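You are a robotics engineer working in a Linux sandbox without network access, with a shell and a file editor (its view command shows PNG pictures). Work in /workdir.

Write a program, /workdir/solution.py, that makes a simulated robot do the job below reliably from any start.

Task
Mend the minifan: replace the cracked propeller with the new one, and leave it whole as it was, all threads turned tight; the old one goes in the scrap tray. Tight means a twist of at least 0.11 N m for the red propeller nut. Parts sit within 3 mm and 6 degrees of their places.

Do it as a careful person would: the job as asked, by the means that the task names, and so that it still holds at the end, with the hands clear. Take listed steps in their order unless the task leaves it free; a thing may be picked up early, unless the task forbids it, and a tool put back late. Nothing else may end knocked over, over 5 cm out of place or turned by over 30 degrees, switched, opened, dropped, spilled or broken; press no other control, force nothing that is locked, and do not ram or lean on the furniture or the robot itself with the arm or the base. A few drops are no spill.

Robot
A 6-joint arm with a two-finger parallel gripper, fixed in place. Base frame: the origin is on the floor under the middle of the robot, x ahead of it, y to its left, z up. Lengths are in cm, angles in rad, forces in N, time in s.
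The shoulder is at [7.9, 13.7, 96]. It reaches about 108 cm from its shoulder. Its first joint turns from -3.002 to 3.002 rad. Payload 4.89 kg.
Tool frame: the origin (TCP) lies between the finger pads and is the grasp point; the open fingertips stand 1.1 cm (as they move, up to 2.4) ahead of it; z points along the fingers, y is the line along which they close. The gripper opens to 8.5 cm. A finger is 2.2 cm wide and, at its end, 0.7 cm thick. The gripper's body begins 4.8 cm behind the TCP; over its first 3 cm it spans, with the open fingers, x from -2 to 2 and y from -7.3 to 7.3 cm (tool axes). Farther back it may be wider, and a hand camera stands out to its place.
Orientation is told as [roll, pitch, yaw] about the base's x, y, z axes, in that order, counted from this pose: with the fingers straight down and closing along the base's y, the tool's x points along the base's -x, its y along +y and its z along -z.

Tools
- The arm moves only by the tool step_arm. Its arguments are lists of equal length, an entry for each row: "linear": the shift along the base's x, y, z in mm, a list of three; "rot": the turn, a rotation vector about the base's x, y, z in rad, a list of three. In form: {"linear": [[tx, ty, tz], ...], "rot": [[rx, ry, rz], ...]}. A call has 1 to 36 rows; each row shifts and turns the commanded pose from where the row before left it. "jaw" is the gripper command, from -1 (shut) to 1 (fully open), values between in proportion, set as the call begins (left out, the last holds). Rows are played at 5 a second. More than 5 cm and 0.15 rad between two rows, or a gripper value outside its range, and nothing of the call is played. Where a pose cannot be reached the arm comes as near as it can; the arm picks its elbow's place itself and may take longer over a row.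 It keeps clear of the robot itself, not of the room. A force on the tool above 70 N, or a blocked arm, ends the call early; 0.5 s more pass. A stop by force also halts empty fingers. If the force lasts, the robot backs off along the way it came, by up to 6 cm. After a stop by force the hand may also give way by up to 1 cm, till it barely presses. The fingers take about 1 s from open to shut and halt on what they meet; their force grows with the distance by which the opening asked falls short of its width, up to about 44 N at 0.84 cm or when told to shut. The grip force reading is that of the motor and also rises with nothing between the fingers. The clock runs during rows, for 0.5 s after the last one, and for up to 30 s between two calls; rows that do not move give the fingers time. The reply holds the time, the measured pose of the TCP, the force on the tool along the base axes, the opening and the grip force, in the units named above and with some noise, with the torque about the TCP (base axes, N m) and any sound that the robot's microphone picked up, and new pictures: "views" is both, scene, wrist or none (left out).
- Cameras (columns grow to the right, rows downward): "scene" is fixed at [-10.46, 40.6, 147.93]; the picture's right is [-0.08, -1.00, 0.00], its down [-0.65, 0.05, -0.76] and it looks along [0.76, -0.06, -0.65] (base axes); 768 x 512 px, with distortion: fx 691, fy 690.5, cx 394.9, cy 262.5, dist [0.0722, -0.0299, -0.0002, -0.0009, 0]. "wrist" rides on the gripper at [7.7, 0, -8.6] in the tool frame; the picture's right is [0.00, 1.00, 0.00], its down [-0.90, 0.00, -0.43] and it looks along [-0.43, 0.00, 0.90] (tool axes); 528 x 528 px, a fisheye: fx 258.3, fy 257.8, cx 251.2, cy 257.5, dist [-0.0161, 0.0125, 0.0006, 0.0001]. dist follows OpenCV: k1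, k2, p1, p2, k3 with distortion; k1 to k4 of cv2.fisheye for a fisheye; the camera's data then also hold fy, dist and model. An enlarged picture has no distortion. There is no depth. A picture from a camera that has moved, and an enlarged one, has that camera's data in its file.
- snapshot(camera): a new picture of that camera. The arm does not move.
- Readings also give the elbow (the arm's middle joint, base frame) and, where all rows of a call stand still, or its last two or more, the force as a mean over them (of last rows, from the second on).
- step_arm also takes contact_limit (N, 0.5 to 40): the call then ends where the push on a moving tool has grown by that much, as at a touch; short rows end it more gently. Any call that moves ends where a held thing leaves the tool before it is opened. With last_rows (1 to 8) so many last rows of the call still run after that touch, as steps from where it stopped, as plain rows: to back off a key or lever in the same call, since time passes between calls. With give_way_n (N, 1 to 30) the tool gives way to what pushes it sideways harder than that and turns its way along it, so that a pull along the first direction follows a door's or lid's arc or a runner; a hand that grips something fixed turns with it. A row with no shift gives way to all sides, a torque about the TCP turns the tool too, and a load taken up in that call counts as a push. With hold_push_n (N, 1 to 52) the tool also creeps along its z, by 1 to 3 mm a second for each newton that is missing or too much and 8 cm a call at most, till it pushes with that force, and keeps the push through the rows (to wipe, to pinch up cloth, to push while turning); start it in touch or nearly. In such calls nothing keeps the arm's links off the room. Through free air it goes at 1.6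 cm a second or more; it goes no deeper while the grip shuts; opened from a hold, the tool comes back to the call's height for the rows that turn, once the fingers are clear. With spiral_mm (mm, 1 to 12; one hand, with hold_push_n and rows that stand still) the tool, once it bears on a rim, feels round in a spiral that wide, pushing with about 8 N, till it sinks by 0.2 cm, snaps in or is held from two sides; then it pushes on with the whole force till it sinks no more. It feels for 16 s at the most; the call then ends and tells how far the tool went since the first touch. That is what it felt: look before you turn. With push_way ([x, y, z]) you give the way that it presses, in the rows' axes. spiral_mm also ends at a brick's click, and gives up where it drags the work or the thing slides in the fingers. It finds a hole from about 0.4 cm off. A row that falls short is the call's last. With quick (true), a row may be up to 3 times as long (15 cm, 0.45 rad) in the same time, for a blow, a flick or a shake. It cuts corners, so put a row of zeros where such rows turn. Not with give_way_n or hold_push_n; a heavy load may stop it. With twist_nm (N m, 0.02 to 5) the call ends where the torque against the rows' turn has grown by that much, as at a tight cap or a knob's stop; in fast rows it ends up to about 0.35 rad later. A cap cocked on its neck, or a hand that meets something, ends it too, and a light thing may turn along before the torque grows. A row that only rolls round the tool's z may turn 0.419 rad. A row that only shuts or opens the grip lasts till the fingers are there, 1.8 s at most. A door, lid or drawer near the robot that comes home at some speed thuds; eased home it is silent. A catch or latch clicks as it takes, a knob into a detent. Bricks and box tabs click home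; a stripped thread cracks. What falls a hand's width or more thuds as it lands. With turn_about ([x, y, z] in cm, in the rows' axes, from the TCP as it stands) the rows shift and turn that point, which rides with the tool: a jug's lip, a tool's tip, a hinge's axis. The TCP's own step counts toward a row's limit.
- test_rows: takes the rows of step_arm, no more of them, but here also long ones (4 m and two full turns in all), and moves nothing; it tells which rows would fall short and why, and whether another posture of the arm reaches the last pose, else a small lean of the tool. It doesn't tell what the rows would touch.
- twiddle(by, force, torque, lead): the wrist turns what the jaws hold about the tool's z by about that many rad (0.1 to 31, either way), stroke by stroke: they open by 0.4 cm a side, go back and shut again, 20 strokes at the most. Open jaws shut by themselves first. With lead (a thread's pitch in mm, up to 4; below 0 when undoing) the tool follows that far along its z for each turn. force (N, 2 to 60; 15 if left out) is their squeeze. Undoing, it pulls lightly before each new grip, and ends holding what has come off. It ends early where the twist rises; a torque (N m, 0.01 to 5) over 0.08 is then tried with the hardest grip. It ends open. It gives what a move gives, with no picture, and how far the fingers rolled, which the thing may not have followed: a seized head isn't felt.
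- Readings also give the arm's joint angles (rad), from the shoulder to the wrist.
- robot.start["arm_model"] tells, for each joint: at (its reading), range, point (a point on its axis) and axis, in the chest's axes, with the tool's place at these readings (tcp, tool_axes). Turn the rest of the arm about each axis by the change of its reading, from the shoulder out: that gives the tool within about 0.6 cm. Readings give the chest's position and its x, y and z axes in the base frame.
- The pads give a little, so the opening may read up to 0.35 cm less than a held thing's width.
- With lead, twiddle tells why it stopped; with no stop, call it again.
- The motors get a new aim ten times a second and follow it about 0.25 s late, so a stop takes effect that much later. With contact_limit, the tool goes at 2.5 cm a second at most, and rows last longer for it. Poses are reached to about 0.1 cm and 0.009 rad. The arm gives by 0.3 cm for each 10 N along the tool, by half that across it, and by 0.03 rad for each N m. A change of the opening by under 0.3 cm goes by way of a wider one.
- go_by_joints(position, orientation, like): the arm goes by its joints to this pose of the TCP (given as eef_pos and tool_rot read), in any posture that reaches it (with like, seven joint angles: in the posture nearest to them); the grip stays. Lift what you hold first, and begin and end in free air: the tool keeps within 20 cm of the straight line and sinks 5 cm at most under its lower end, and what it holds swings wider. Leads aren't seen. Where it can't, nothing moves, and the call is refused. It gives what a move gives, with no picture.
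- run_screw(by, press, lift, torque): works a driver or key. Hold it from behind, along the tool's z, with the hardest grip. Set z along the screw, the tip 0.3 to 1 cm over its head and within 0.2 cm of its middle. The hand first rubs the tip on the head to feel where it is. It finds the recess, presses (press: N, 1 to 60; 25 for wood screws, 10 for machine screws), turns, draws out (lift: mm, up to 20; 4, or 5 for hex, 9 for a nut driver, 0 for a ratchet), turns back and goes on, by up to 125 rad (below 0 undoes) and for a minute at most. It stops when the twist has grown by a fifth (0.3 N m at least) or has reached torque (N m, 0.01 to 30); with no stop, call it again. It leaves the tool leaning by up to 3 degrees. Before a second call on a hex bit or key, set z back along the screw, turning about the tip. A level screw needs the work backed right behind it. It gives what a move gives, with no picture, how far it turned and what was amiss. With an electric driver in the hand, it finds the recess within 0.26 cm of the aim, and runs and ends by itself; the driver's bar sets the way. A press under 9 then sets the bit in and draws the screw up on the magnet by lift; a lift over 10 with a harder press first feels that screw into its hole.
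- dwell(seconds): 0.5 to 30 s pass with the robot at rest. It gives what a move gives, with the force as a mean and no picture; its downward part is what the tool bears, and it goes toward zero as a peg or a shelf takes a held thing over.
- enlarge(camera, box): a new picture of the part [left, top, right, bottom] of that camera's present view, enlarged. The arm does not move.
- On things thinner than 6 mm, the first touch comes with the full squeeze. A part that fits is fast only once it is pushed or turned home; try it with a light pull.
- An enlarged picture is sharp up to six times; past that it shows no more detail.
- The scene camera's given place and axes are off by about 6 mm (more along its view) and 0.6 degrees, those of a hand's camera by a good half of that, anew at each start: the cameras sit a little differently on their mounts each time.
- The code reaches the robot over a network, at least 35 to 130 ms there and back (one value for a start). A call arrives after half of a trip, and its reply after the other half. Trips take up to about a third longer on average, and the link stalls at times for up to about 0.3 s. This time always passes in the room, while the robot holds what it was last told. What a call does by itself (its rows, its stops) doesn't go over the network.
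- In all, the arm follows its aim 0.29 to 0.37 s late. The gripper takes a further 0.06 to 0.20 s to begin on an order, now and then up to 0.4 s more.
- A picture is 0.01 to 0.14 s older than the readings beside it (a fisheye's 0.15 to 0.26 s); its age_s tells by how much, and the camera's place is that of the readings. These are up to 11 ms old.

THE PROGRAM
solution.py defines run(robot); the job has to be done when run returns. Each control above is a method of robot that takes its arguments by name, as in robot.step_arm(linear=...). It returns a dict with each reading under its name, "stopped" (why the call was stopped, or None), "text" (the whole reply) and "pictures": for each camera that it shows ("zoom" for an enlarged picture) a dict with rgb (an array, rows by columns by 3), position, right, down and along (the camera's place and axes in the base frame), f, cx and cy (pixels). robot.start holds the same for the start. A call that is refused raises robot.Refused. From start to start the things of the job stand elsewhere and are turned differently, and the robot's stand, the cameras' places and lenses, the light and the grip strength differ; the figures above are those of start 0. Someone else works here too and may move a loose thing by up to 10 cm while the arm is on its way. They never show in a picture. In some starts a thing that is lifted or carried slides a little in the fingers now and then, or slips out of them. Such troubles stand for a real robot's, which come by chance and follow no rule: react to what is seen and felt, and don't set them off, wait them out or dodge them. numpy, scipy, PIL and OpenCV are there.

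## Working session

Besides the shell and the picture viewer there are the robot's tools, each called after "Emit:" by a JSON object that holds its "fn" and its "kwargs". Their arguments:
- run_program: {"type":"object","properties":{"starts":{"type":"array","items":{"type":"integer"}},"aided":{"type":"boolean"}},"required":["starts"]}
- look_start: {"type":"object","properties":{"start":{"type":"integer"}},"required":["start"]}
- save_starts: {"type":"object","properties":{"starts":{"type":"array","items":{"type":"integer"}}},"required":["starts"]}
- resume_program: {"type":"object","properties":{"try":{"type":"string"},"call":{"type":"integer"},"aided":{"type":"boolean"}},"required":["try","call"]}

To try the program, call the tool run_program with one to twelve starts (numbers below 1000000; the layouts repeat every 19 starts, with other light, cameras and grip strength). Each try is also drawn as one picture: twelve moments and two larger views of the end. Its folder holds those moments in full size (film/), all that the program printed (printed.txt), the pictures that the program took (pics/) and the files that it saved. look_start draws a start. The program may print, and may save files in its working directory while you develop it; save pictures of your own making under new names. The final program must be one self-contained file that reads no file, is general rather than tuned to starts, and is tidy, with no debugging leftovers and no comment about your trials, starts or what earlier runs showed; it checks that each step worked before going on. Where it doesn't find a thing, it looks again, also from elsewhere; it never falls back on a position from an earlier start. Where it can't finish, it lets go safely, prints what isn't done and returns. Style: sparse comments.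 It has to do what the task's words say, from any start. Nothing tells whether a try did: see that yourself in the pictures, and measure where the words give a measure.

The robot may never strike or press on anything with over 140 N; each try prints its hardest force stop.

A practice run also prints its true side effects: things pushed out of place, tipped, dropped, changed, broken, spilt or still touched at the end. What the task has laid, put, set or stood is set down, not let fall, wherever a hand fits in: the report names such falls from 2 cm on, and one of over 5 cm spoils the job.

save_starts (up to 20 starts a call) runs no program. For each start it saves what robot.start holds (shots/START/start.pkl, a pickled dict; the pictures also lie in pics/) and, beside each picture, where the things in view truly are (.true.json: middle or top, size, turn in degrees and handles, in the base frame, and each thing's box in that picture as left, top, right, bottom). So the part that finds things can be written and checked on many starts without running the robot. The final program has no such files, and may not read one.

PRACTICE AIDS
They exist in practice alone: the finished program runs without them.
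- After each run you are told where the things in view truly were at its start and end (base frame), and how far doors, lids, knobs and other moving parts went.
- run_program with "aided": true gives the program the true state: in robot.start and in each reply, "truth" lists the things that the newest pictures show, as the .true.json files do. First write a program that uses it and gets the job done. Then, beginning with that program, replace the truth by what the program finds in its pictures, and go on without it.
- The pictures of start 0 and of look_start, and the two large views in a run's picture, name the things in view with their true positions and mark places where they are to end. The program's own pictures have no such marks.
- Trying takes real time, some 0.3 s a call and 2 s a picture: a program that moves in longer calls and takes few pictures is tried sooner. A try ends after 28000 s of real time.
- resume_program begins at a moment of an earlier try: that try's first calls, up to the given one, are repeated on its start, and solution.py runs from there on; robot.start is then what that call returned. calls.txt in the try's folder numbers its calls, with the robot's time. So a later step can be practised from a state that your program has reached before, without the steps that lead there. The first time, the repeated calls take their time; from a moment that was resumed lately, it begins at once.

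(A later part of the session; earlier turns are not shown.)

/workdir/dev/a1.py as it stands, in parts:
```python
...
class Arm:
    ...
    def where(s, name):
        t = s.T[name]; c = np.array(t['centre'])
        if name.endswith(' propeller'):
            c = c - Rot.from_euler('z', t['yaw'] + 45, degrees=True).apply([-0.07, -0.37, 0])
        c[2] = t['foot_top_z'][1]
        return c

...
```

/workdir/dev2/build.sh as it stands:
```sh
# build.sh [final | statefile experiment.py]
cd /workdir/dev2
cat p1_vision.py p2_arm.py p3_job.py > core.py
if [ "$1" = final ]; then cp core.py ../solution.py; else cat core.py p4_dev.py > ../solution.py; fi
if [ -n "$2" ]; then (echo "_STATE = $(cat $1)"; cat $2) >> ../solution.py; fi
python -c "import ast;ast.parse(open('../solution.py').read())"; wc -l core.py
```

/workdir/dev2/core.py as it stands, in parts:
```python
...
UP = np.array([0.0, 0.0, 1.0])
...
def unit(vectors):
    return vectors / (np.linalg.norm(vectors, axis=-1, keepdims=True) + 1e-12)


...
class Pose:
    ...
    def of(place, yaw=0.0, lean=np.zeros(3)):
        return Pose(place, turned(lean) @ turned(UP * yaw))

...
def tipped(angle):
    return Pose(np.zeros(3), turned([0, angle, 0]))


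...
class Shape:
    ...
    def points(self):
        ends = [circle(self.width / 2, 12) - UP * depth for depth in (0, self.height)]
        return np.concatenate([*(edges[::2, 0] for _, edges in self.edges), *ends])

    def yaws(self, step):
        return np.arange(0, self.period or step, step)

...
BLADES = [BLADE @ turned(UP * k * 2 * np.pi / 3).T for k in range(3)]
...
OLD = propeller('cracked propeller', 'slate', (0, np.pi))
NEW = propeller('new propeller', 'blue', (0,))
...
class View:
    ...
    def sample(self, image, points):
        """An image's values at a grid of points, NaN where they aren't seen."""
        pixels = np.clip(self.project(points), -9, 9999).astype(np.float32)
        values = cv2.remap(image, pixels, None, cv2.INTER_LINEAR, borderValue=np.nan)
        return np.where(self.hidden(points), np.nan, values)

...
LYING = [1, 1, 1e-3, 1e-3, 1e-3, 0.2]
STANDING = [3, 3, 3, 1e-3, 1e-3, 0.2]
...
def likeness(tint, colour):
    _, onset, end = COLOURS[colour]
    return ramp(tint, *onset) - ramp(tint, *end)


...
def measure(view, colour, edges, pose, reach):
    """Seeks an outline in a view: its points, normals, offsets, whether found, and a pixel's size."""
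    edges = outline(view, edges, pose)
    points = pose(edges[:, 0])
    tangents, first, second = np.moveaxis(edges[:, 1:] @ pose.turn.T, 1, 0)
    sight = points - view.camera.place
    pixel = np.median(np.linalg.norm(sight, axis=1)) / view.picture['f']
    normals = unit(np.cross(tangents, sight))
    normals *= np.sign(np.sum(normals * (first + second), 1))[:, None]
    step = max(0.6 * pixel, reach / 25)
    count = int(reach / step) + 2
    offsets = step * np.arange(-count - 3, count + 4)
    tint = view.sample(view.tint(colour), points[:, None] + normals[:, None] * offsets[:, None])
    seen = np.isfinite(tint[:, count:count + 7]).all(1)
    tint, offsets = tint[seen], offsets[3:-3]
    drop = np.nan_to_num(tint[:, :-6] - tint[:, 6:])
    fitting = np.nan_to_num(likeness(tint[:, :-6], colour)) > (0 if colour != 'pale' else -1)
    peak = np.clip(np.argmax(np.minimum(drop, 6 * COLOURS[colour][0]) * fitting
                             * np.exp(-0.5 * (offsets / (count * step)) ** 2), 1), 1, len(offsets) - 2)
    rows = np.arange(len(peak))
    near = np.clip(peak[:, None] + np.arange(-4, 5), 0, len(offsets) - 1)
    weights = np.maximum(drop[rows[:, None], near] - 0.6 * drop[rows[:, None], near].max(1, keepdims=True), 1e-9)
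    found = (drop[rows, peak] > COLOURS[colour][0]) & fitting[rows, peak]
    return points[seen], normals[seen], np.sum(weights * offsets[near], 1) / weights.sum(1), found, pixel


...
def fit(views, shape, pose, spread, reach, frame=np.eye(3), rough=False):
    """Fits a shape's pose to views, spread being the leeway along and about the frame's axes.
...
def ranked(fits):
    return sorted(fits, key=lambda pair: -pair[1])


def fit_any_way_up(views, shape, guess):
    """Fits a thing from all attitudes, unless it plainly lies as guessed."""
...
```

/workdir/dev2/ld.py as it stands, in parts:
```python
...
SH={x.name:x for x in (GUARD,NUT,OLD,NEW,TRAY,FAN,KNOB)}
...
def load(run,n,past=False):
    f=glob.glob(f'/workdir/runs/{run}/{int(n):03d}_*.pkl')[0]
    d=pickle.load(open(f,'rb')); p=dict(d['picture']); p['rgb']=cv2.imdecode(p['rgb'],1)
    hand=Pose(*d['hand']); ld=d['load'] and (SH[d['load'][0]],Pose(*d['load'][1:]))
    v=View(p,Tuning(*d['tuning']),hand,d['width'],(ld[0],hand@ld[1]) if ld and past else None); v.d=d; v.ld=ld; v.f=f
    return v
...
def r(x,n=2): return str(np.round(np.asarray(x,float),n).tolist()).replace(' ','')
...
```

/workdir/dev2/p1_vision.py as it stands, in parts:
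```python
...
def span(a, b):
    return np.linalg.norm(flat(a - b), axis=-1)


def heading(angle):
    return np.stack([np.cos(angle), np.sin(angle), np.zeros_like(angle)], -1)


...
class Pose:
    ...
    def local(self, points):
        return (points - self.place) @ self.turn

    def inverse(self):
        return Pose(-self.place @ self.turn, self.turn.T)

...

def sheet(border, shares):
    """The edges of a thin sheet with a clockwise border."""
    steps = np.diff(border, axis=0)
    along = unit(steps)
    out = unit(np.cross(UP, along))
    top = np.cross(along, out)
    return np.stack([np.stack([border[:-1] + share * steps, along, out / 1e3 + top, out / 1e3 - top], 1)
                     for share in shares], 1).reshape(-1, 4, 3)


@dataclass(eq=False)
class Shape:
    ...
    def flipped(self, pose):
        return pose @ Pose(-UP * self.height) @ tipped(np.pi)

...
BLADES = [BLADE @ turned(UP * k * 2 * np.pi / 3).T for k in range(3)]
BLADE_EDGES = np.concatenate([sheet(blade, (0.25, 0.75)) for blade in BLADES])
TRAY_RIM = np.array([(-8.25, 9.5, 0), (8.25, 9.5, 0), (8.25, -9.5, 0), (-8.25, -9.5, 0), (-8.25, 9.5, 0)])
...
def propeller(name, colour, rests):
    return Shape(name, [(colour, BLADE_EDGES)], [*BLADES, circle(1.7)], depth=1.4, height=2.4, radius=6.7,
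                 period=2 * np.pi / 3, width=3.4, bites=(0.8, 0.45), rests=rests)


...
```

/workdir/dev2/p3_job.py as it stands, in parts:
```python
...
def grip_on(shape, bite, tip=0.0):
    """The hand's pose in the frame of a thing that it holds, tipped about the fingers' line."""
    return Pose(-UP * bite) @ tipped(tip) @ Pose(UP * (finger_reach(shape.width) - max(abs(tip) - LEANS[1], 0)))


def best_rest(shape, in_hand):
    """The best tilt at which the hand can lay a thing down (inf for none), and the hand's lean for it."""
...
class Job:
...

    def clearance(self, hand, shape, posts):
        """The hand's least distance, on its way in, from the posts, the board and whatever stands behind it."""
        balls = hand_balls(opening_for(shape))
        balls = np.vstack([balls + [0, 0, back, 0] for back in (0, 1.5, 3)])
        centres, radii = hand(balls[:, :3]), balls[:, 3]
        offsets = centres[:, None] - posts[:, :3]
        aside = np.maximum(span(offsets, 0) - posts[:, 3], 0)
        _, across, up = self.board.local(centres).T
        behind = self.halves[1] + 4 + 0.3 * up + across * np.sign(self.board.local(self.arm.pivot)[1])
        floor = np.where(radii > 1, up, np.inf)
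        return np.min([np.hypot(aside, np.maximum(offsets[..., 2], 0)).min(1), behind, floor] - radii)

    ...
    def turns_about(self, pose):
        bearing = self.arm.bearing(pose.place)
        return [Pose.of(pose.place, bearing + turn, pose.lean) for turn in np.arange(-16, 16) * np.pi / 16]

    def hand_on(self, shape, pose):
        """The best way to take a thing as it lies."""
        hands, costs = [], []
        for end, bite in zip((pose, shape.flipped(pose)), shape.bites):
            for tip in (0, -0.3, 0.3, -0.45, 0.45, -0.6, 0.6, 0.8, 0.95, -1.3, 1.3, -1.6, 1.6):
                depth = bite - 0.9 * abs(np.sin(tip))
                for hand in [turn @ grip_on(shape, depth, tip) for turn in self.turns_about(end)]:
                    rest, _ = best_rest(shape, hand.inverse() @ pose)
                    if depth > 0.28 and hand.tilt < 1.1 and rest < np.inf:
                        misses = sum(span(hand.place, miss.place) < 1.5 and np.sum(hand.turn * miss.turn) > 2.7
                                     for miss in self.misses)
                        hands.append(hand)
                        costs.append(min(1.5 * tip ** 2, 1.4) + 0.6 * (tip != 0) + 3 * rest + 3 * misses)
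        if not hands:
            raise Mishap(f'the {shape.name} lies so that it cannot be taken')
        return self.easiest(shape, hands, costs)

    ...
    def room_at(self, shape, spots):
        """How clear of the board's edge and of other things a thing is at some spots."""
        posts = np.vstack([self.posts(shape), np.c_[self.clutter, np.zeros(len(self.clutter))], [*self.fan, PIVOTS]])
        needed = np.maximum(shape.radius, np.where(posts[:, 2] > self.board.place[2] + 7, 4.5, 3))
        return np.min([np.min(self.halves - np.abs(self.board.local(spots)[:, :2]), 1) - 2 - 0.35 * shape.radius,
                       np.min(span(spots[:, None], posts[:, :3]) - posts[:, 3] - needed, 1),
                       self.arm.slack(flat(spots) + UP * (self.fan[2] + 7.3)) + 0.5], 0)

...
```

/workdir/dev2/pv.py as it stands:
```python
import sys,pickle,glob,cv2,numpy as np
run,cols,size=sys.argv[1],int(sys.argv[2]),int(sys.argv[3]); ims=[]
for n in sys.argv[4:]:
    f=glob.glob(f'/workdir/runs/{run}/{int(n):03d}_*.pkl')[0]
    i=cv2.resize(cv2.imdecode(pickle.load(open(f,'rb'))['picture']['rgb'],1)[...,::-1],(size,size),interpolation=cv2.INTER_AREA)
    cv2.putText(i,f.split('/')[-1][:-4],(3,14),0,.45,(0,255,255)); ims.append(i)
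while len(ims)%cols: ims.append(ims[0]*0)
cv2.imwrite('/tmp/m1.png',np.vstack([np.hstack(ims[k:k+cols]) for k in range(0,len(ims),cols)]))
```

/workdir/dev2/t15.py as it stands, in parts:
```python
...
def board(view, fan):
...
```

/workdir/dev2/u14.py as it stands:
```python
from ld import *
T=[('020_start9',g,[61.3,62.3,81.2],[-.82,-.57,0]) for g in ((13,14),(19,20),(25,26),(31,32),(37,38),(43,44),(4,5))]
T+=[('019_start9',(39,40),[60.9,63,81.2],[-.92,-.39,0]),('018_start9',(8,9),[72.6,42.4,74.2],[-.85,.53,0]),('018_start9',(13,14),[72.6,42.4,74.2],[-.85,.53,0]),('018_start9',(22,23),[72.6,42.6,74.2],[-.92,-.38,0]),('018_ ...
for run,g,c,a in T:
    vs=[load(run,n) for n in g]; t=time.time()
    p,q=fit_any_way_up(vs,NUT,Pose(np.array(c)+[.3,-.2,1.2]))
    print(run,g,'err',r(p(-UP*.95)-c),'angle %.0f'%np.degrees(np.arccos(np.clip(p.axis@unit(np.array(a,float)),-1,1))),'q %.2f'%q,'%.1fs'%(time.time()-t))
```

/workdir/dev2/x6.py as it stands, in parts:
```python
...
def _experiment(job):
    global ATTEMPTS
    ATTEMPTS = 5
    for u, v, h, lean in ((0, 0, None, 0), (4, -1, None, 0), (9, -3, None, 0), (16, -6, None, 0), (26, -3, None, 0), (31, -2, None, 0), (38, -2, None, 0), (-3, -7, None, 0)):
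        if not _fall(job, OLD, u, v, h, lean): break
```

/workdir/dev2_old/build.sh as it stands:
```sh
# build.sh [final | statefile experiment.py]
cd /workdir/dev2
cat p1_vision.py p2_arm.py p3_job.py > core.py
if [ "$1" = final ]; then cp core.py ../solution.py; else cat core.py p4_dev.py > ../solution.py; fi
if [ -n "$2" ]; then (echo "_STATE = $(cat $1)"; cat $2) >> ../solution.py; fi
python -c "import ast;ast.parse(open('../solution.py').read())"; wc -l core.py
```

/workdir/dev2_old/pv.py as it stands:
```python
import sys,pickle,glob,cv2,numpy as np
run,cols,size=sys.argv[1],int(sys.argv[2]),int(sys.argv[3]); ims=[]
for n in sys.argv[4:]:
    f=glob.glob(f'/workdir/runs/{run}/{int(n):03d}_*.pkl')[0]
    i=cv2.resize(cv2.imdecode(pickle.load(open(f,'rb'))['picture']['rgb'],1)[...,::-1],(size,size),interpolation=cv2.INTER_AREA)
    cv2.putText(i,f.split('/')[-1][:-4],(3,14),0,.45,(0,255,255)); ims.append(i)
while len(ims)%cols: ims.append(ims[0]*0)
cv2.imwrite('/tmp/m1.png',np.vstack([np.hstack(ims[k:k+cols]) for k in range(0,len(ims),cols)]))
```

View /tmp/m1.png

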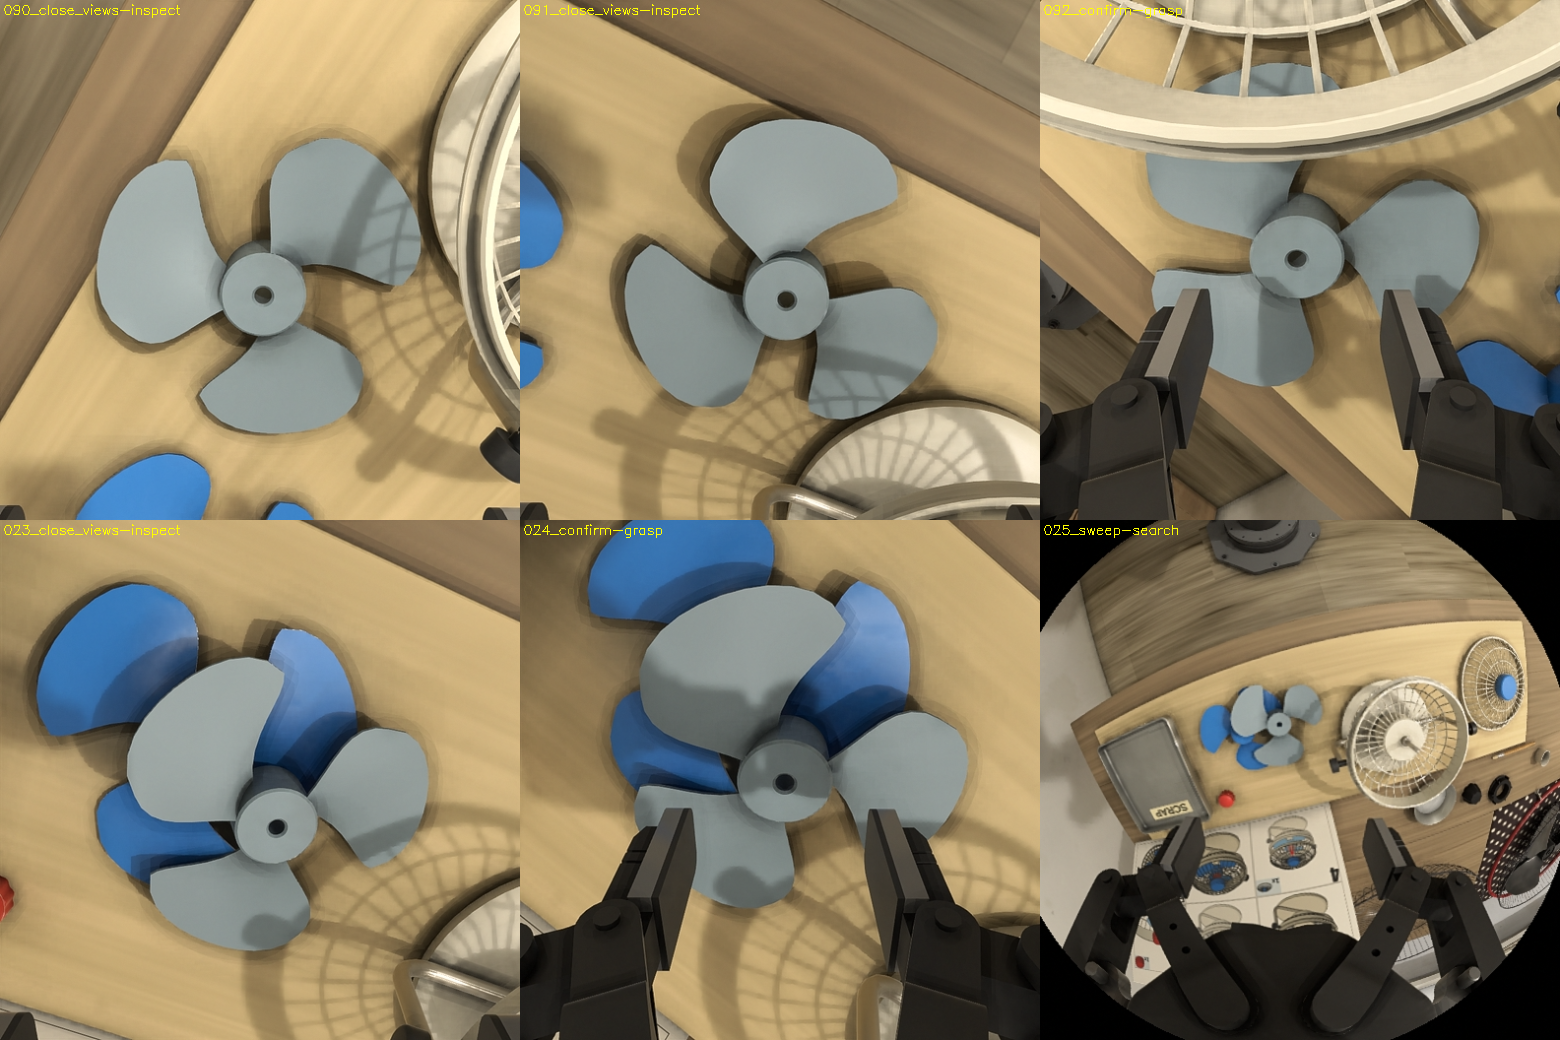

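```bash
cd /workdir/dev2; python - <<'E'
s=open('p1_vision.py').read()
old=s[s.index("    count = int(reach / step) + 2\n"):s.index("    peak = np.clip(")]
new='''    count, inset = int(reach / step) + 2, int(0.3 / step) + 3
    offsets = step * np.arange(-count - inset, count + 4)
    tint = view.sample(view.tint(colour), points[:, None] + normals[:, None] * offsets[:, None])
    seen = np.isfinite(tint[:, -count - 7:-count]).all(1)
    tint, offsets = tint[seen], offsets[inset:-3]
    drop = np.nan_to_num(tint[:, inset - 3:-6] - tint[:, inset + 3:])
    fitting = np.nan_to_num(likeness(tint[:, :len(offsets)], colour)) > (0 if colour != 'pale' else -1)
'''
print(old)
s=s.replace(old,new)
open('p1_vision.py','w').write(s)
E
sh build.sh; cat > u21.py <<'E'
import sys,importlib.util,re
from ld import *
import core
sp=importlib.util.spec_from_file_location('cb','/tmp/core_prev.py'); cb=importlib.util.module_from_spec(sp); sys.modules['cb']=cb; sp.loader.exec_module(cb)
for g,p,a in (((27,28),[62.22,38.59,75.43],0),((32,33),[62.22,38.55,75.4],0),((61,62),[59.92,37.95,76.2],0),((22,23),[60.47,41.84,75.78],0),((90,91),[53.8,42.6,75],0),((41,42),[55.2,42.8,75],0)):
    vs=[load('025_start6',n) for n in g]
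    for sh in (OLD,NEW):
        q=fit_any_way_up(vs,sh,Pose(p)); print(g,sh.name,r(q[0].place),'%.0f %.2f'%(np.degrees(q[0].tilt),q[1]))
D={}
for run in sorted(glob.glob('/workdir/runs/016*')):
    run=run.split('/')[-1]; txt=open(f'/workdir/runs/{run}/printed.txt').read()
    pic=None
    for line in txt.split('\n'):
        m=re.match(r'  PIC (\d+)',line)
        if m: pic=int(m.group(1))
        m=re.match(r'    fit (confirm\S*|bring_to_fan\S*) (.*) (\[\S+\]) moved (\S+) tilt (\S+) q (\S+)',line)
        if m and float(m.group(5))<1 and float(m.group(6))>.3:
            sh=SH[m.group(2)]; p=np.array(eval(m.group(3))); v=load(run,pic,True)
            p2,q=ranked(fit([v],sh,Pose.of(p,y),LYING,1.0) for y in sh.yaws(.15))[0]
            D.setdefault((m.group(1),sh.name),[]).append((np.linalg.norm(p2.place-p),float(m.group(6)),q))
for k,x in D.items(): x=np.array(x); print(k,'shift max %.2f'%x[:,0].max(),'old q mean %.2f min %.2f'%(x[:,1].mean(),x[:,1].min()),'new %.2f min %.2f'%(x[:,2].mean(),x[:,2].min()))
E
python u21.py; python u14.py
```

```text
    count = int(reach / step) + 2
    offsets = step * np.arange(-count - 3, count + 4)
    tint = view.sample(view.tint(colour), points[:, None] + normals[:, None] * offsets[:, None])
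    seen = np.isfinite(tint[:, count:count + 7]).all(1)
    tint, offsets = tint[seen], offsets[3:-3]
    drop = np.nan_to_num(tint[:, :-6] - tint[:, 6:])
    fitting = np.nan_to_num(likeness(tint[:, :-6], colour)) > (0 if colour != 'pale' else -1)

1224 core.py
(27, 28) cracked propeller [60.54,40.53,73.46] 155 0.21
(27, 28) new propeller [62.22,38.58,75.43] 1 0.63
(32, 33) cracked propeller [61.58,39.92,75.59] 28 0.16
(32, 33) new propeller [62.22,38.55,75.4] 1 0.68
(61, 62) cracked propeller [53.28,38.4,68.87] 83 0.16
(61, 62) new propeller [59.92,37.95,76.2] 16 0.98
(22, 23) cracked propeller [60.47,41.84,73.78] 166 0.60
(22, 23) new propeller [62.13,38.53,75.38] 1 0.58
(90, 91) cracked propeller [53.82,42.63,73.24] 180 1.00
(90, 91) new propeller [53.8,42.6,75.0] 0 0.00
(41, 42) cracked propeller [55.2,42.87,73.51] 169 0.66
(41, 42) new propeller [61.12,40.99,76.3] 18 0.95
('confirm<grasp', 'guard') shift max 0.06 old q mean 0.95 min 0.88 new 0.97 min 0.91
('confirm<set_down', 'guard') shift max 0.06 old q mean 0.94 min 0.90 new 0.98 min 0.97
('confirm<grasp', 'nut') shift max 0.04 old q mean 0.93 min 0.88 new 0.99 min 0.92
('confirm<set_down', 'nut') shift max 0.03 old q mean 0.91 min 0.89 new 0.99 min 0.97
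('confirm_fan<uncover_old', 'fan') shift max 0.00 old q mean 0.91 min 0.89 new 0.92 min 0.90
('confirm<grasp', 'cracked propeller') shift max 0.01 old q mean 0.96 min 0.96 new 0.93 min 0.92
('confirm<scrap_old', 'scrap tray') shift max 0.07 old q mean 0.97 min 0.88 new 0.92 min 0.60
('confirm<set_down', 'cracked propeller') shift max 0.01 old q mean 0.94 min 0.91 new 0.92 min 0.88
('confirm_fan', 'fan') shift max 0.01 old q mean 0.90 min 0.89 new 0.90 min 0.89
('confirm<grasp', 'new propeller') shift max 0.01 old q mean 0.96 min 0.95 new 0.96 min 0.95
('bring_to_fan<mount_new', 'fan') shift max 0.03 old q mean 0.68 min 0.61 new 0.68 min 0.62
('confirm_fan<confirm_seated', 'fan') shift max 0.01 old q mean 0.79 min 0.47 new 0.79 min 0.48
('bring_to_fan<start_nut', 'fan') shift max 0.01 old q mean 0.83 min 0.80 new 0.83 min 0.80
('confirm<start_nut', 'nut') shift max 0.03 old q mean 0.95 min 0.94 new 0.99 min 0.98
('bring_to_fan<mount_guard', 'fan') shift max 0.02 old q mean 0.68 min 0.65 new 0.68 min 0.65
020_start9 (13, 14) err [-0.02,0.05,0.14] angle 3 q 1.00 1.9s
020_start9 (19, 20) err [-0.0,0.04,0.12] angle 3 q 1.00 1.9s
020_start9 (25, 26) err [0.01,0.05,0.11] angle 2 q 1.00 2.0s
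020_start9 (31, 32) err [0.03,0.04,0.1] angle 3 q 0.96 1.9s
020_start9 (37, 38) err [0.01,0.06,0.13] angle 2 q 1.00 1.9s
020_start9 (43, 44) err [-0.02,0.04,0.16] angle 3 q 1.00 1.9s
020_start9 (4, 5) err [0.19,0.18,0.09] angle 173 q 0.81 1.6s
019_start9 (39, 40) err [-0.0,0.05,0.08] angle 2 q 1.00 2.0s
018_start9 (8, 9) err [0.01,-0.04,0.2] angle 1 q 1.00 1.9s
018_start9 (13, 14) err [0.03,-0.03,0.14] angle 0 q 1.00 3.1s
018_start9 (22, 23) err [-0.03,0.02,0.12] angle 0 q 1.00 2.0s
018_start9 (31, 32) err [-0.01,-0.02,0.11] angle 3 q 0.98 0.0s
016_start6 (31, 32) err [0.06,0.02,0.15] angle 2 q 0.94 0.0s
016_start11 (15, 16) err [0.01,-0.01,-0.03] angle 2 q 0.98 0.1s
016_start9 (33, 34) err [-0.02,0.01,0.05] angle 2 q 0.99 0.1s
```

```bash
cd /workdir/dev2; python - <<'E'
s=open('p3_job.py').read()
old=s[s.index("    def hand_on(self, shape, pose):"):s.index("        if not hands:")]
new='''    def grips(self, shape, pose):
        """The hand's poses that would hold a thing, each with a cost."""
        for end, bite in zip((pose, shape.flipped(pose)), shape.bites):
            for tip in (0, -0.3, 0.3, -0.45, 0.45, -0.6, 0.6, 0.8, 0.95, -1.3, 1.3, -1.6, 1.6):
                depth, cost = bite - 0.9 * abs(np.sin(tip)), min(1.5 * tip ** 2, 1.4) + 0.6 * (tip != 0)
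                yield from ((turn @ grip_on(shape, depth, tip), cost) for turn in self.turns_about(end) if depth > 0.28)
        if shape.period:
            for yaw in shape.yaws(shape.period):
                # From below, only the pads' corners get past the blades to the hub.
                end = shape.flipped(pose @ Pose.of(-0.75 * heading(yaw), yaw))
                yield from ((end @ Pose.of(np.zeros(3), half) @ grip_on(shape, 0.9), 0) for half in (0, np.pi))

    def hand_on(self, shape, pose):
        """The best way to take a thing as it lies."""
        hands, costs = [], []
        for hand, cost in self.grips(shape, pose):
            rest, _ = best_rest(shape, hand.inverse() @ pose)
            if hand.tilt < 1.1 and rest < np.inf:
                misses = sum(span(hand.place, miss.place) < 1.5 and np.sum(hand.turn * miss.turn) > 2.7
                             for miss in self.misses)
                hands.append(hand)
                costs.append(cost + 3 * rest + 3 * misses)
'''
s=s.replace(old,new)
open('p3_job.py','w').write(s)
s=open('p1_vision.py').read()
s=s.replace("bites=(0.8, 0.45)","bites=(0.8, 0)")
open('p1_vision.py','w').write(s)
s=open('x6.py').read()
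s=s.replace("((0, 0, None, 0), (4, -1, None, 0), (9, -3, None, 0), (16, -6, None, 0), (26, -3, None, 0), (31, -2, None, 0), (38, -2, None, 0), (-3, -7, None, 0))","((9, -3, None, 0), (31, -2, None, 0), (26, -3, None, 0), (38, -2, None, 0), (16, -6, None, 0), (7, -2, None, 0))")
open('x6.py','w').write(s)
E
sh build.sh ../runs/016_start6/state_105_scrap_old.txt x6.py; cat u8.py | head -20
```

```text
1233 core.py
import sys; sys.path.insert(0,'/workdir')
import glob, numpy as np, cv2
import solution as S
from solution import *
from solution import _restore,_r
def job_at(run,name):
    f=sorted(glob.glob(f'/workdir/runs/{run}/state_*_{name}.txt'),key=lambda f:int(f.split('_')[-1-len(name.split('_'))]))[0]
    return _restore(None,eval(open(f).read()))
if __name__=='__main__':
  for run in ('016_start6','016_start7','016_start9'):
    j=job_at(run,'start_nut')
    print(run,{s.name:_r(j.board.local(p.place),1) for s,p in j.poses.items()},_r(j.halves),_r(j.board.local(j.fan)))
    pose=j.poses[NUT]; posts=j.posts(NUT)
    print([ '%.2f'%j.clearance(t@grip_on(NUT,1.5),NUT,posts) for t in j.turns_about(pose)[8:25]])
    h=j.hand_on(NUT,pose); print(h.yaw)
    j=job_at(run,'uncover_old'); print(' at survey',{s.name:_r(j.board.local(p.place),1) for s,p in j.poses.items()},len(j.clutter))
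```

Emit:
{"fn": "resume_program", "kwargs": {"try": "016_start6", "call": 105, "aided": true}}

```text
start 6: the program ran to its end; ended at 375 s after 97 calls; force stops 0; side effects: none; picture: runs/026_start6/film.png
truly, at the start (base frame, cm): new propeller middle [61.9, 38.9, 74.1], turned 155.0 degrees; red propeller nut middle [51.3, 56.9, 84.1], turned -45.0 degrees; small wire guard middle [51.3, 56.9, 85.0], turned -45.0 degrees; cracked propeller middle [51.2, 56.5, 81.9], turned -45.0 degrees; scrap tray top [77.4, 27.9, 73.3], turned -45.0 degrees; desk minifan middle [51.3, 56.9, 78.4], turned -45.0 degrees; repair board middle [54.8, 50.5, 72.4], turned -45.0 degrees
truly, at the end (base frame, cm): new propeller middle [62.2, 38.8, 74.1], turned 155.0 degrees; red propeller nut middle [74.2, 40.9, 73.8], turned -140.0 degrees; small wire guard middle [32.7, 71.0, 75.1], turned -27.0 degrees; cracked propeller middle [67.1, 50.2, 74.1], turned 112.0 degrees; scrap tray top [77.5, 27.8, 73.3], turned -45.0 degrees; repair board middle [54.8, 50.5, 72.4], turned -45.0 degrees; desk minifan middle [51.3, 56.9, 78.4], turned -45.0 degrees; right table drawer middle [67.9, 39.9, 61.1], slid to 0.0 (shut 0.0, open 30.0); minifan leaflet middle [89.3, 48.7, 85.3], turned -47.0 degrees; scrap tray middle [77.5, 27.8, 74.0], turned -45.0 degrees; steel parts dish middle [57.3, 74.2, 73.3], turned -45.0 degrees
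truly, parts that move: left table drawer slides from 0 (shut) to 300 (open) mm: 0 at the start, 0 to 0 on the way, 0 at the end; right table drawer slides from 0 (shut) to 300 (open) mm: 0 at the start, 0 to 0 on the way, 0 at the end
9.6 was [0.72,0.0,-4.06] true [0.43,0.42,-1.42] 177
 346.1 set_down<free_hand n1  [66.94,49.53,80.2] y0.51 e[0.04,-0.03,-0.01] F[1.0,0.4,-0.4] T0.01 w3.31  
 347.9 set_down<free_hand n5 c [66.86,49.62,77.86] y0.51 e[-0.04,0.06,0.05] F[-0.2,0.0,-1.0] T0.04 w3.31  
 349.6 set_down<free_hand n16 c [66.97,49.57,77.16] y0.51 e[0.07,0.01,2.34] F[-0.3,-0.6,0.2] T0.01 w3.31 row 6: the force on the tool  
 351.0 release<set_down n1 j [66.97,49.57,77.17] y0.51 e[0.07,0.01,0.01] F[0.3,1.1,0.1] T0.01 w4.97  
 352.5 release<set_down n4  [66.96,49.46,80.17] y0.51 e[0.05,-0.1,0.01] F[-0.5,0.3,0.4] T0.03 w4.97  
  PIC 18 confirm<set_down
    fit confirm<set_down cracked propeller [67.89,49.9,72.91] moved [0.17,-0.1,0.0] tilt 179.7 q 0.52 ERR [0.65,-0.27,-3.09] truetilt 176
 354.2 travel<grasp n4 cj [67.36,49.5,79.7] y0.51 e[0.1,0.0,-0.02] F[0.3,-0.8,-0.3] T0.04 w4.97  
  PIC 19 confirm<grasp
    fit confirm<grasp cracked propeller [67.88,49.88,72.91] moved [-0.02,-0.02,0.0] tilt 179.7 q 0.51 ERR [0.63,-0.29,-3.09] truetilt 176
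 355.3 grasp<fetch n1  [67.27,49.46,78.98] y0.51 e[0.03,-0.02,0.06] F[-0.5,0.1,0.2] T-0.01 w4.97  
 357.0 grasp<fetch n5 c [67.28,49.45,76.81] y0.51 e[0.04,-0.04,0.09] F[0.7,0.5,0.3] T0.01 w4.97  
 358.5 grasp<fetch n1 j [67.27,49.49,76.92] y0.52 e[0.03,0.0,0.18] F[0.0,0.0,2.6] T0.02 w3.39  
 360.2 fetch<get n5  [67.29,49.49,91.39] y0.52 e[0.05,0.0,0.09] F[-0.3,-0.4,-0.8] T0.00 w3.39  
Trying again: the cracked propeller hangs askew in the fingers.
 366.6 travel<set_down n6 c [67.11,49.61,80.52] y0.52 e[0.01,-0.03,0.1] F[-0.6,-0.1,-0.4] T-0.02 w3.39  
  PIC 20 check_slide<set_down
    SLIDE cracked propeller [0.64,0.08,-3.57] tilt 174.2 was [0.72,0.0,-4.01] true [0.17,0.41,-0.52] 174
 368.6 set_down<free_hand n5  [67.4,49.4,79.82] y1.10 e[0.0,-0.09,-0.03] F[-0.2,0.3,-0.9] T0.02 w3.39  
 370.4 set_down<free_hand n5 c [67.38,49.55,77.38] y1.10 e[-0.02,0.06,-0.07] F[0.2,-0.9,-0.3] T0.00 w3.39  
 372.0 set_down<free_hand n16 c [67.39,49.53,76.91] y1.10 e[-0.01,0.03,2.47] F[0.4,0.3,0.8] T0.05 w3.39 row 5: the force on the tool  
 373.3 release<set_down n1 j [67.38,49.53,76.91] y1.10 e[-0.02,0.03,-0.0] F[-0.4,-0.2,-0.3] T0.04 w4.95  
 374.9 release<set_down n4  [67.43,49.44,79.83] y1.10 e[0.03,-0.09,-0.08] F[-0.6,0.7,0.5] T-0.02 w4.95  
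  PIC 21 confirm<set_down
    fit confirm<set_down cracked propeller [67.46,50.11,73.07] moved [-0.14,0.04,0.0] tilt 174.3 q 0.49 ERR [0.57,0.22,-2.23] truetilt 180
Trying again: the cracked propeller is not where it was.
```

```bash
cd /workdir; grep -E "##|Trying|ANY insp|confirm<set" runs/026_start6/printed.txt | grep -v PIC| cut -c1-260
```

```text
######## FALL cracked propeller 9 -3 None 0
## landed [('cracked propeller', 'uv', '[13.4,-10.0]', [53.7, 40.4, 74.1], 180, 53.0), ('desk minifan', 'uv', '[0.0,-0.0]', [51.3, 56.9, 78.4], 0, -45.0)]
    ANY inspect<search cracked propeller [53.9,39.99,73.26] from [53.9,39.9,73.3] axis [0.0,-0.0,-1.0] tilt 179.8 q 0.82 ERR [0.57,-0.43,-2.04] truetilt 180
    fit confirm<set_down cracked propeller [77.76,27.67,73.3] moved [0.2,-0.1,0.0] tilt 179.9 q 0.64 ERR [0.63,-0.42,-2.4] truetilt 180
## recovered [('cracked propeller', 'uv', '[38.9,-1.8]', [77.5, 28.1, 74.5], 180, 56.0), ('desk minifan', 'uv', '[0.0,-0.0]', [51.3, 56.9, 78.4], 0, -45.0)]
######## FALL cracked propeller 31 -2 None 0
Trying again: the cracked propeller hangs askew in the fingers.
    fit confirm<set_down cracked propeller [67.71,49.94,72.9] moved [-0.02,-0.06,0.0] tilt 179.9 q 0.55 ERR [0.66,-0.22,-3.2] truetilt 175
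Trying again: the cracked propeller hangs askew in the fingers.
    fit confirm<set_down cracked propeller [67.5,49.96,73.11] moved [-0.06,-0.09,0.0] tilt 172.7 q 0.56 ERR [0.56,0.3,-2.19] truetilt 180
Trying again: the cracked propeller hangs askew in the fingers.
    fit confirm<set_down cracked propeller [67.89,49.9,72.91] moved [0.17,-0.1,0.0] tilt 179.7 q 0.52 ERR [0.65,-0.27,-3.09] truetilt 176
Trying again: the cracked propeller hangs askew in the fingers.
    fit confirm<set_down cracked propeller [67.46,50.11,73.07] moved [-0.14,0.04,0.0] tilt 174.3 q 0.49 ERR [0.57,0.22,-2.23] truetilt 180
Trying again: the cracked propeller is not where it was.
```

```bash
cd /workdir/dev2; cat > u22.py <<'E'
from ld import *
def thick(border,shares,t,z0,grow):
    steps=np.diff(border,axis=0); along=unit(steps); out=unit(np.cross(UP,along)); top=np.cross(along,out)
    E=[]
    for s in shares:
        p=border[:-1]+s*steps+UP*z0+grow*out
        E+=[np.stack([p,along,top,out],1),np.stack([p-UP*t,along,out,-top],1)]
    return np.stack(E,1).reshape(-1,4,3)
G=[('025_start6',(90,91),OLD,[53.8,42.6,72.9],1),('026_start6',(4,5),OLD,[53.9,40,72.9],1),('025_start6',(92,),OLD,[53.8,42.6,72.9],1),('026_start6',(18,),OLD,[67.9,49.9,72.9],1),
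('013_start5',(25,26),NEW,[51.3,64,83.1],0),('013_start5',(22,),NEW,[60.6,41.6,75.3],0),('013_start5',(17,),OLD,[51.3,64,83.1],0),('013_start5',(20,),OLD,[77.3,35,75.7],0),('016_start7',(25,26),NEW,[58.6,49.3,75.3],0),('011_start3',(26,),NEW,[68.9,50.5,75.3],0)]
H=[]
for run,g,sh,c,f in G:
    vs=[load(run,n) for n in g]
    p,q=ranked(fit(vs,sh,Pose.of(np.array(c)+UP*.35*f,y)@tipped(np.pi*f),LYING,1.5) for y in sh.yaws(.2))[0]
    H.append((vs,sh,Pose(np.r_[p.place[:2],c[2]],p.turn)))
for t,z0,grow in ((None,0,0),(.2,0,0),(.3,0,0),(.3,0,-.03),(.3,.05,-.03),(.4,0,-.05),(.35,0,-.05),(.35,-.05,-.05)):
    if t: OLD.edges=[('slate',np.concatenate([thick(b,(.25,.75),t,z0,grow) for b in BLADES]))]; NEW.edges=[('blue',OLD.edges[0][1])]
    out=[]
    for vs,sh,p in H:
        a,q=fit(vs,sh,p,LYING,1.0); b,q2=fit(vs,sh,p,STANDING,1.0)
        out.append('%.2f %.2f z%+.2f'%(q,np.linalg.norm(a.place-p.place),b.place[2]-p.place[2]))
    print(t,z0,grow,' | '.join(out))
E
python u22.py; python pv.py 026_start6 3 420 9 10 11 18 19 21
```

```text
None 0 0 0.81 0.07 z+0.35 | 0.61 0.05 z+0.37 | 0.58 0.15 z+0.33 | 0.54 0.03 z+0.34 | 0.88 0.00 z-0.02 | 0.98 0.00 z+0.06 | 0.91 0.00 z+0.01 | 0.90 0.00 z+0.04 | 0.99 0.00 z+0.08 | 0.99 0.00 z+0.04
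0.2 0 0 0.98 0.04 z+0.16 | 0.80 0.03 z+0.18 | 0.75 0.10 z+0.14 | 0.68 0.04 z+0.13 | 0.88 0.01 z-0.03 | 0.98 0.02 z+0.06 | 0.90 0.03 z+0.05 | 0.89 0.03 z+0.10 | 0.98 0.01 z+0.10 | 0.99 0.02 z+0.04
0.3 0 0 0.97 0.02 z+0.06 | 0.80 0.02 z+0.09 | 0.72 0.07 z+0.04 | 0.69 0.03 z+0.04 | 0.82 0.01 z-0.03 | 0.97 0.02 z+0.06 | 0.83 0.03 z+0.05 | 0.86 0.02 z+0.10 | 0.98 0.01 z+0.10 | 0.94 0.02 z+0.04
0.3 0 -0.03 0.99 0.03 z+0.15 | 0.80 0.02 z+0.17 | 0.76 0.08 z+0.10 | 0.62 0.03 z+0.14 | 0.88 0.02 z+0.05 | 0.98 0.03 z+0.13 | 0.89 0.04 z+0.14 | 0.86 0.05 z+0.20 | 0.96 0.03 z+0.19 | 0.98 0.04 z+0.11
0.3 0.05 -0.03 0.99 0.05 z+0.20 | 0.79 0.03 z+0.22 | 0.76 0.10 z+0.15 | 0.59 0.03 z+0.19 | 0.88 0.01 z+0.00 | 0.98 0.01 z+0.08 | 0.90 0.02 z+0.09 | 0.87 0.03 z+0.15 | 0.98 0.01 z+0.14 | 0.99 0.02 z+0.06
0.4 0 -0.05 0.99 0.02 z+0.11 | 0.81 0.01 z+0.13 | 0.75 0.04 z+0.05 | 0.70 0.03 z+0.12 | 0.86 0.04 z+0.11 | 0.96 0.04 z+0.18 | 0.85 0.06 z+0.20 | 0.77 0.09 z+0.28 | 0.86 0.06 z+0.25 | 0.87 0.07 z+0.16
0.35 0 -0.05 0.99 0.04 z+0.16 | 0.80 0.01 z+0.17 | 0.78 0.06 z+0.09 | 0.60 0.05 z+0.17 | 0.87 0.04 z+0.11 | 0.98 0.04 z+0.18 | 0.84 0.06 z+0.19 | 0.79 0.08 z+0.27 | 0.87 0.06 z+0.25 | 0.89 0.07 z+0.17
0.35 -0.05 -0.05 0.99 0.02 z+0.11 | 0.81 0.01 z+0.12 | 0.78 0.03 z+0.04 | 0.64 0.02 z+0.12 | 0.85 0.07 z+0.16 | 0.84 0.06 z+0.23 | 0.80 0.09 z+0.24 | 0.74 0.10 z+0.32 | 0.82 0.08 z+0.30 | 0.84 0.10 z+0.22
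```

View /workdir/runs/026_start6/film.png

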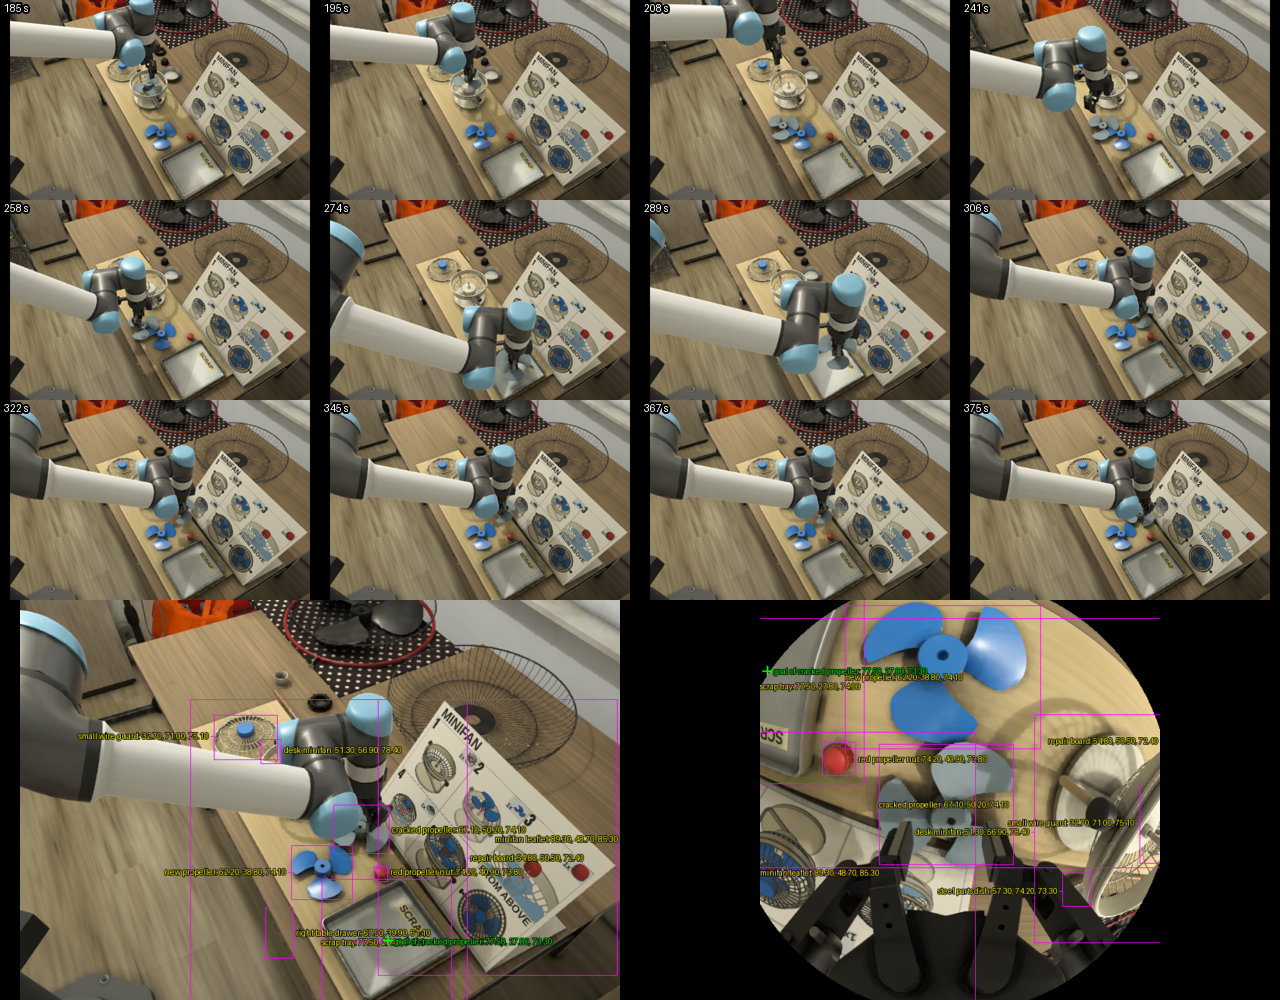

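```bash
cd /workdir/dev2; python - <<'E'
s=open('p1_vision.py').read()
old=s[s.index("def sheet(border, shares):"):s.index("@dataclass(eq=False)")]
new='''def sheet(border, shares, thickness=0.0):
    """The edges of a sheet with a clockwise border."""
    steps = np.diff(border, axis=0)
    along = unit(steps)
    out = unit(np.cross(UP, along))
    top = np.cross(along, out)
    return np.stack([np.stack([border[:-1] + share * steps - depth * UP, along, out, face], 1)
                     for share in shares for depth, face in ((0, top), (thickness, -top))], 1).reshape(-1, 4, 3)


'''
s=s.replace(old,new).replace("sheet(blade, (0.25, 0.75))","sheet(blade, (0.25, 0.75), 0.25)")
open('p1_vision.py','w').write(s)
s=open('p3_job.py').read()
s=s.replace("grip_on(shape, 0.9), 0)","grip_on(shape, 0.7), 0)")
s=s.replace('''        _, across, up = self.board.local(centres).T
        behind = self.halves[1] + 4 + 0.3 * up + across * np.sign(self.board.local(self.arm.pivot)[1])
        floor = np.where(radii > 1, up, np.inf)
''','''        up = centres[:, 2] - self.board.place[2]
        behind, floor = self.from_back(centres) + 4 + 0.3 * up, np.where(radii > 1, up, np.inf)
''')
s=s.replace('''    def clearance(self, hand, shape, posts):''','''    def from_back(self, places):
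        """How far some places are in front of the board's far edge."""
        return self.halves[1] + self.board.local(places)[:, 1] * np.sign(self.board.local(self.arm.pivot)[1])

    def clearance(self, hand, shape, posts):''')
s=s.replace('''- 2 - 0.35 * shape.radius,
                       np.min(span(spots''','''- 2 - 0.35 * shape.radius,
                       self.from_back(spots) - shape.radius - 1,
                       np.min(span(spots''')
open('p3_job.py','w').write(s)
E
sh build.sh; python u21.py; cat u9.py | head -30; python u9.py | head -40
```

```text
1237 core.py
(27, 28) cracked propeller [60.57,40.66,72.98] 157 0.22
(27, 28) new propeller [62.26,38.6,75.45] 2 0.62
(32, 33) cracked propeller [61.62,39.9,75.8] 24 0.16
(32, 33) new propeller [62.25,38.55,75.42] 1 0.67
(61, 62) cracked propeller [55.45,39.87,79.69] 110 0.17
(61, 62) new propeller [59.99,37.94,76.22] 17 0.97
(22, 23) cracked propeller [60.49,41.78,73.59] 165 0.60
(22, 23) new propeller [62.17,38.53,75.43] 1 0.57
(90, 91) cracked propeller [53.82,42.63,73.01] 180 0.99
(90, 91) new propeller [53.8,42.6,75.0] 0 0.00
(41, 42) cracked propeller [55.15,42.87,73.3] 168 0.66
(41, 42) new propeller [60.37,41.93,77.23] 45 0.30
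('confirm<grasp', 'guard') shift max 0.06 old q mean 0.95 min 0.88 new 0.97 min 0.91
('confirm<set_down', 'guard') shift max 0.06 old q mean 0.94 min 0.90 new 0.98 min 0.97
('confirm<grasp', 'nut') shift max 0.04 old q mean 0.93 min 0.88 new 0.99 min 0.92
('confirm<set_down', 'nut') shift max 0.03 old q mean 0.91 min 0.89 new 0.99 min 0.97
('confirm_fan<uncover_old', 'fan') shift max 0.00 old q mean 0.91 min 0.89 new 0.92 min 0.90
('confirm<grasp', 'cracked propeller') shift max 0.04 old q mean 0.96 min 0.96 new 0.91 min 0.88
('confirm<scrap_old', 'scrap tray') shift max 0.07 old q mean 0.97 min 0.88 new 0.92 min 0.60
('confirm<set_down', 'cracked propeller') shift max 0.03 old q mean 0.94 min 0.91 new 0.90 min 0.87
('confirm_fan', 'fan') shift max 0.01 old q mean 0.90 min 0.89 new 0.90 min 0.89
('confirm<grasp', 'new propeller') shift max 0.03 old q mean 0.96 min 0.95 new 0.96 min 0.95
('bring_to_fan<mount_new', 'fan') shift max 0.03 old q mean 0.68 min 0.61 new 0.68 min 0.62
('confirm_fan<confirm_seated', 'fan') shift max 0.01 old q mean 0.79 min 0.47 new 0.79 min 0.48
('bring_to_fan<start_nut', 'fan') shift max 0.01 old q mean 0.83 min 0.80 new 0.83 min 0.80
('confirm<start_nut', 'nut') shift max 0.03 old q mean 0.95 min 0.94 new 0.99 min 0.98
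('bring_to_fan<mount_guard', 'fan') shift max 0.02 old q mean 0.68 min 0.65 new 0.68 min 0.65
from u8 import *
from u8 import _r
for s in (6,7,8,9,11,12):
    run=f'016_start{s}'
    j=job_at(run,'uncover_old'); j.arm.aim=Pose(j.fan+UP*7)
    g=j.free_spot(GUARD); rg=j.room_at(GUARD,g[None])[0]; j.poses[GUARD]=Pose(g+UP*4.4)
    n=j.free_spot(NUT); print(run,{s.name:_r(j.board.local(p.place)[:2],1) for s,p in j.poses.items() if s is not NUT},'guard room %.1f'%rg,'nut',_r(j.board.local(n),1),'room %.1f'%j.room_at(NUT,n[None])[0])
016_start6 {'guard': '[30.2,1.4]', 'new propeller': '[-13.7,3.3]', 'scrap tray': '[-32.4,-0.1]'} guard room 4.0 nut [-9.4,-7.8,0.0] room 2.1
016_start7 {'guard': '[30.2,1.3]', 'new propeller': '[-13.5,-2.1]', 'scrap tray': '[-32.4,-0.2]'} guard room 4.0 nut [-7.5,8.1,0.0] room 2.1
016_start8 {'guard': '[28.7,4.5]', 'new propeller': '[-13.5,6.7]', 'scrap tray': '[-32.0,-0.2]'} guard room 2.9 nut [-17.3,-2.9,0.0] room 2.1
016_start9 {'guard': '[29.2,4.0]', 'new propeller': '[-13.4,-2.0]', 'scrap tray': '[-32.2,-0.1]'} guard room 3.5 nut [-7.4,8.0,0.0] room 2.0
016_start11 {'guard': '[30.2,2.6]', 'new propeller': '[-13.2,-2.3]', 'scrap tray': '[-32.1,-0.5]'} guard room 4.1 nut [-7.0,7.6,0.0] room 1.9
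016_start12 {'guard': '[27.7,4.6]', 'new propeller': '[-13.1,1.1]', 'scrap tray': '[-32.2,-0.3]'} guard room 2.9 nut [-5.5,8.8,0.0] room 1.3
```

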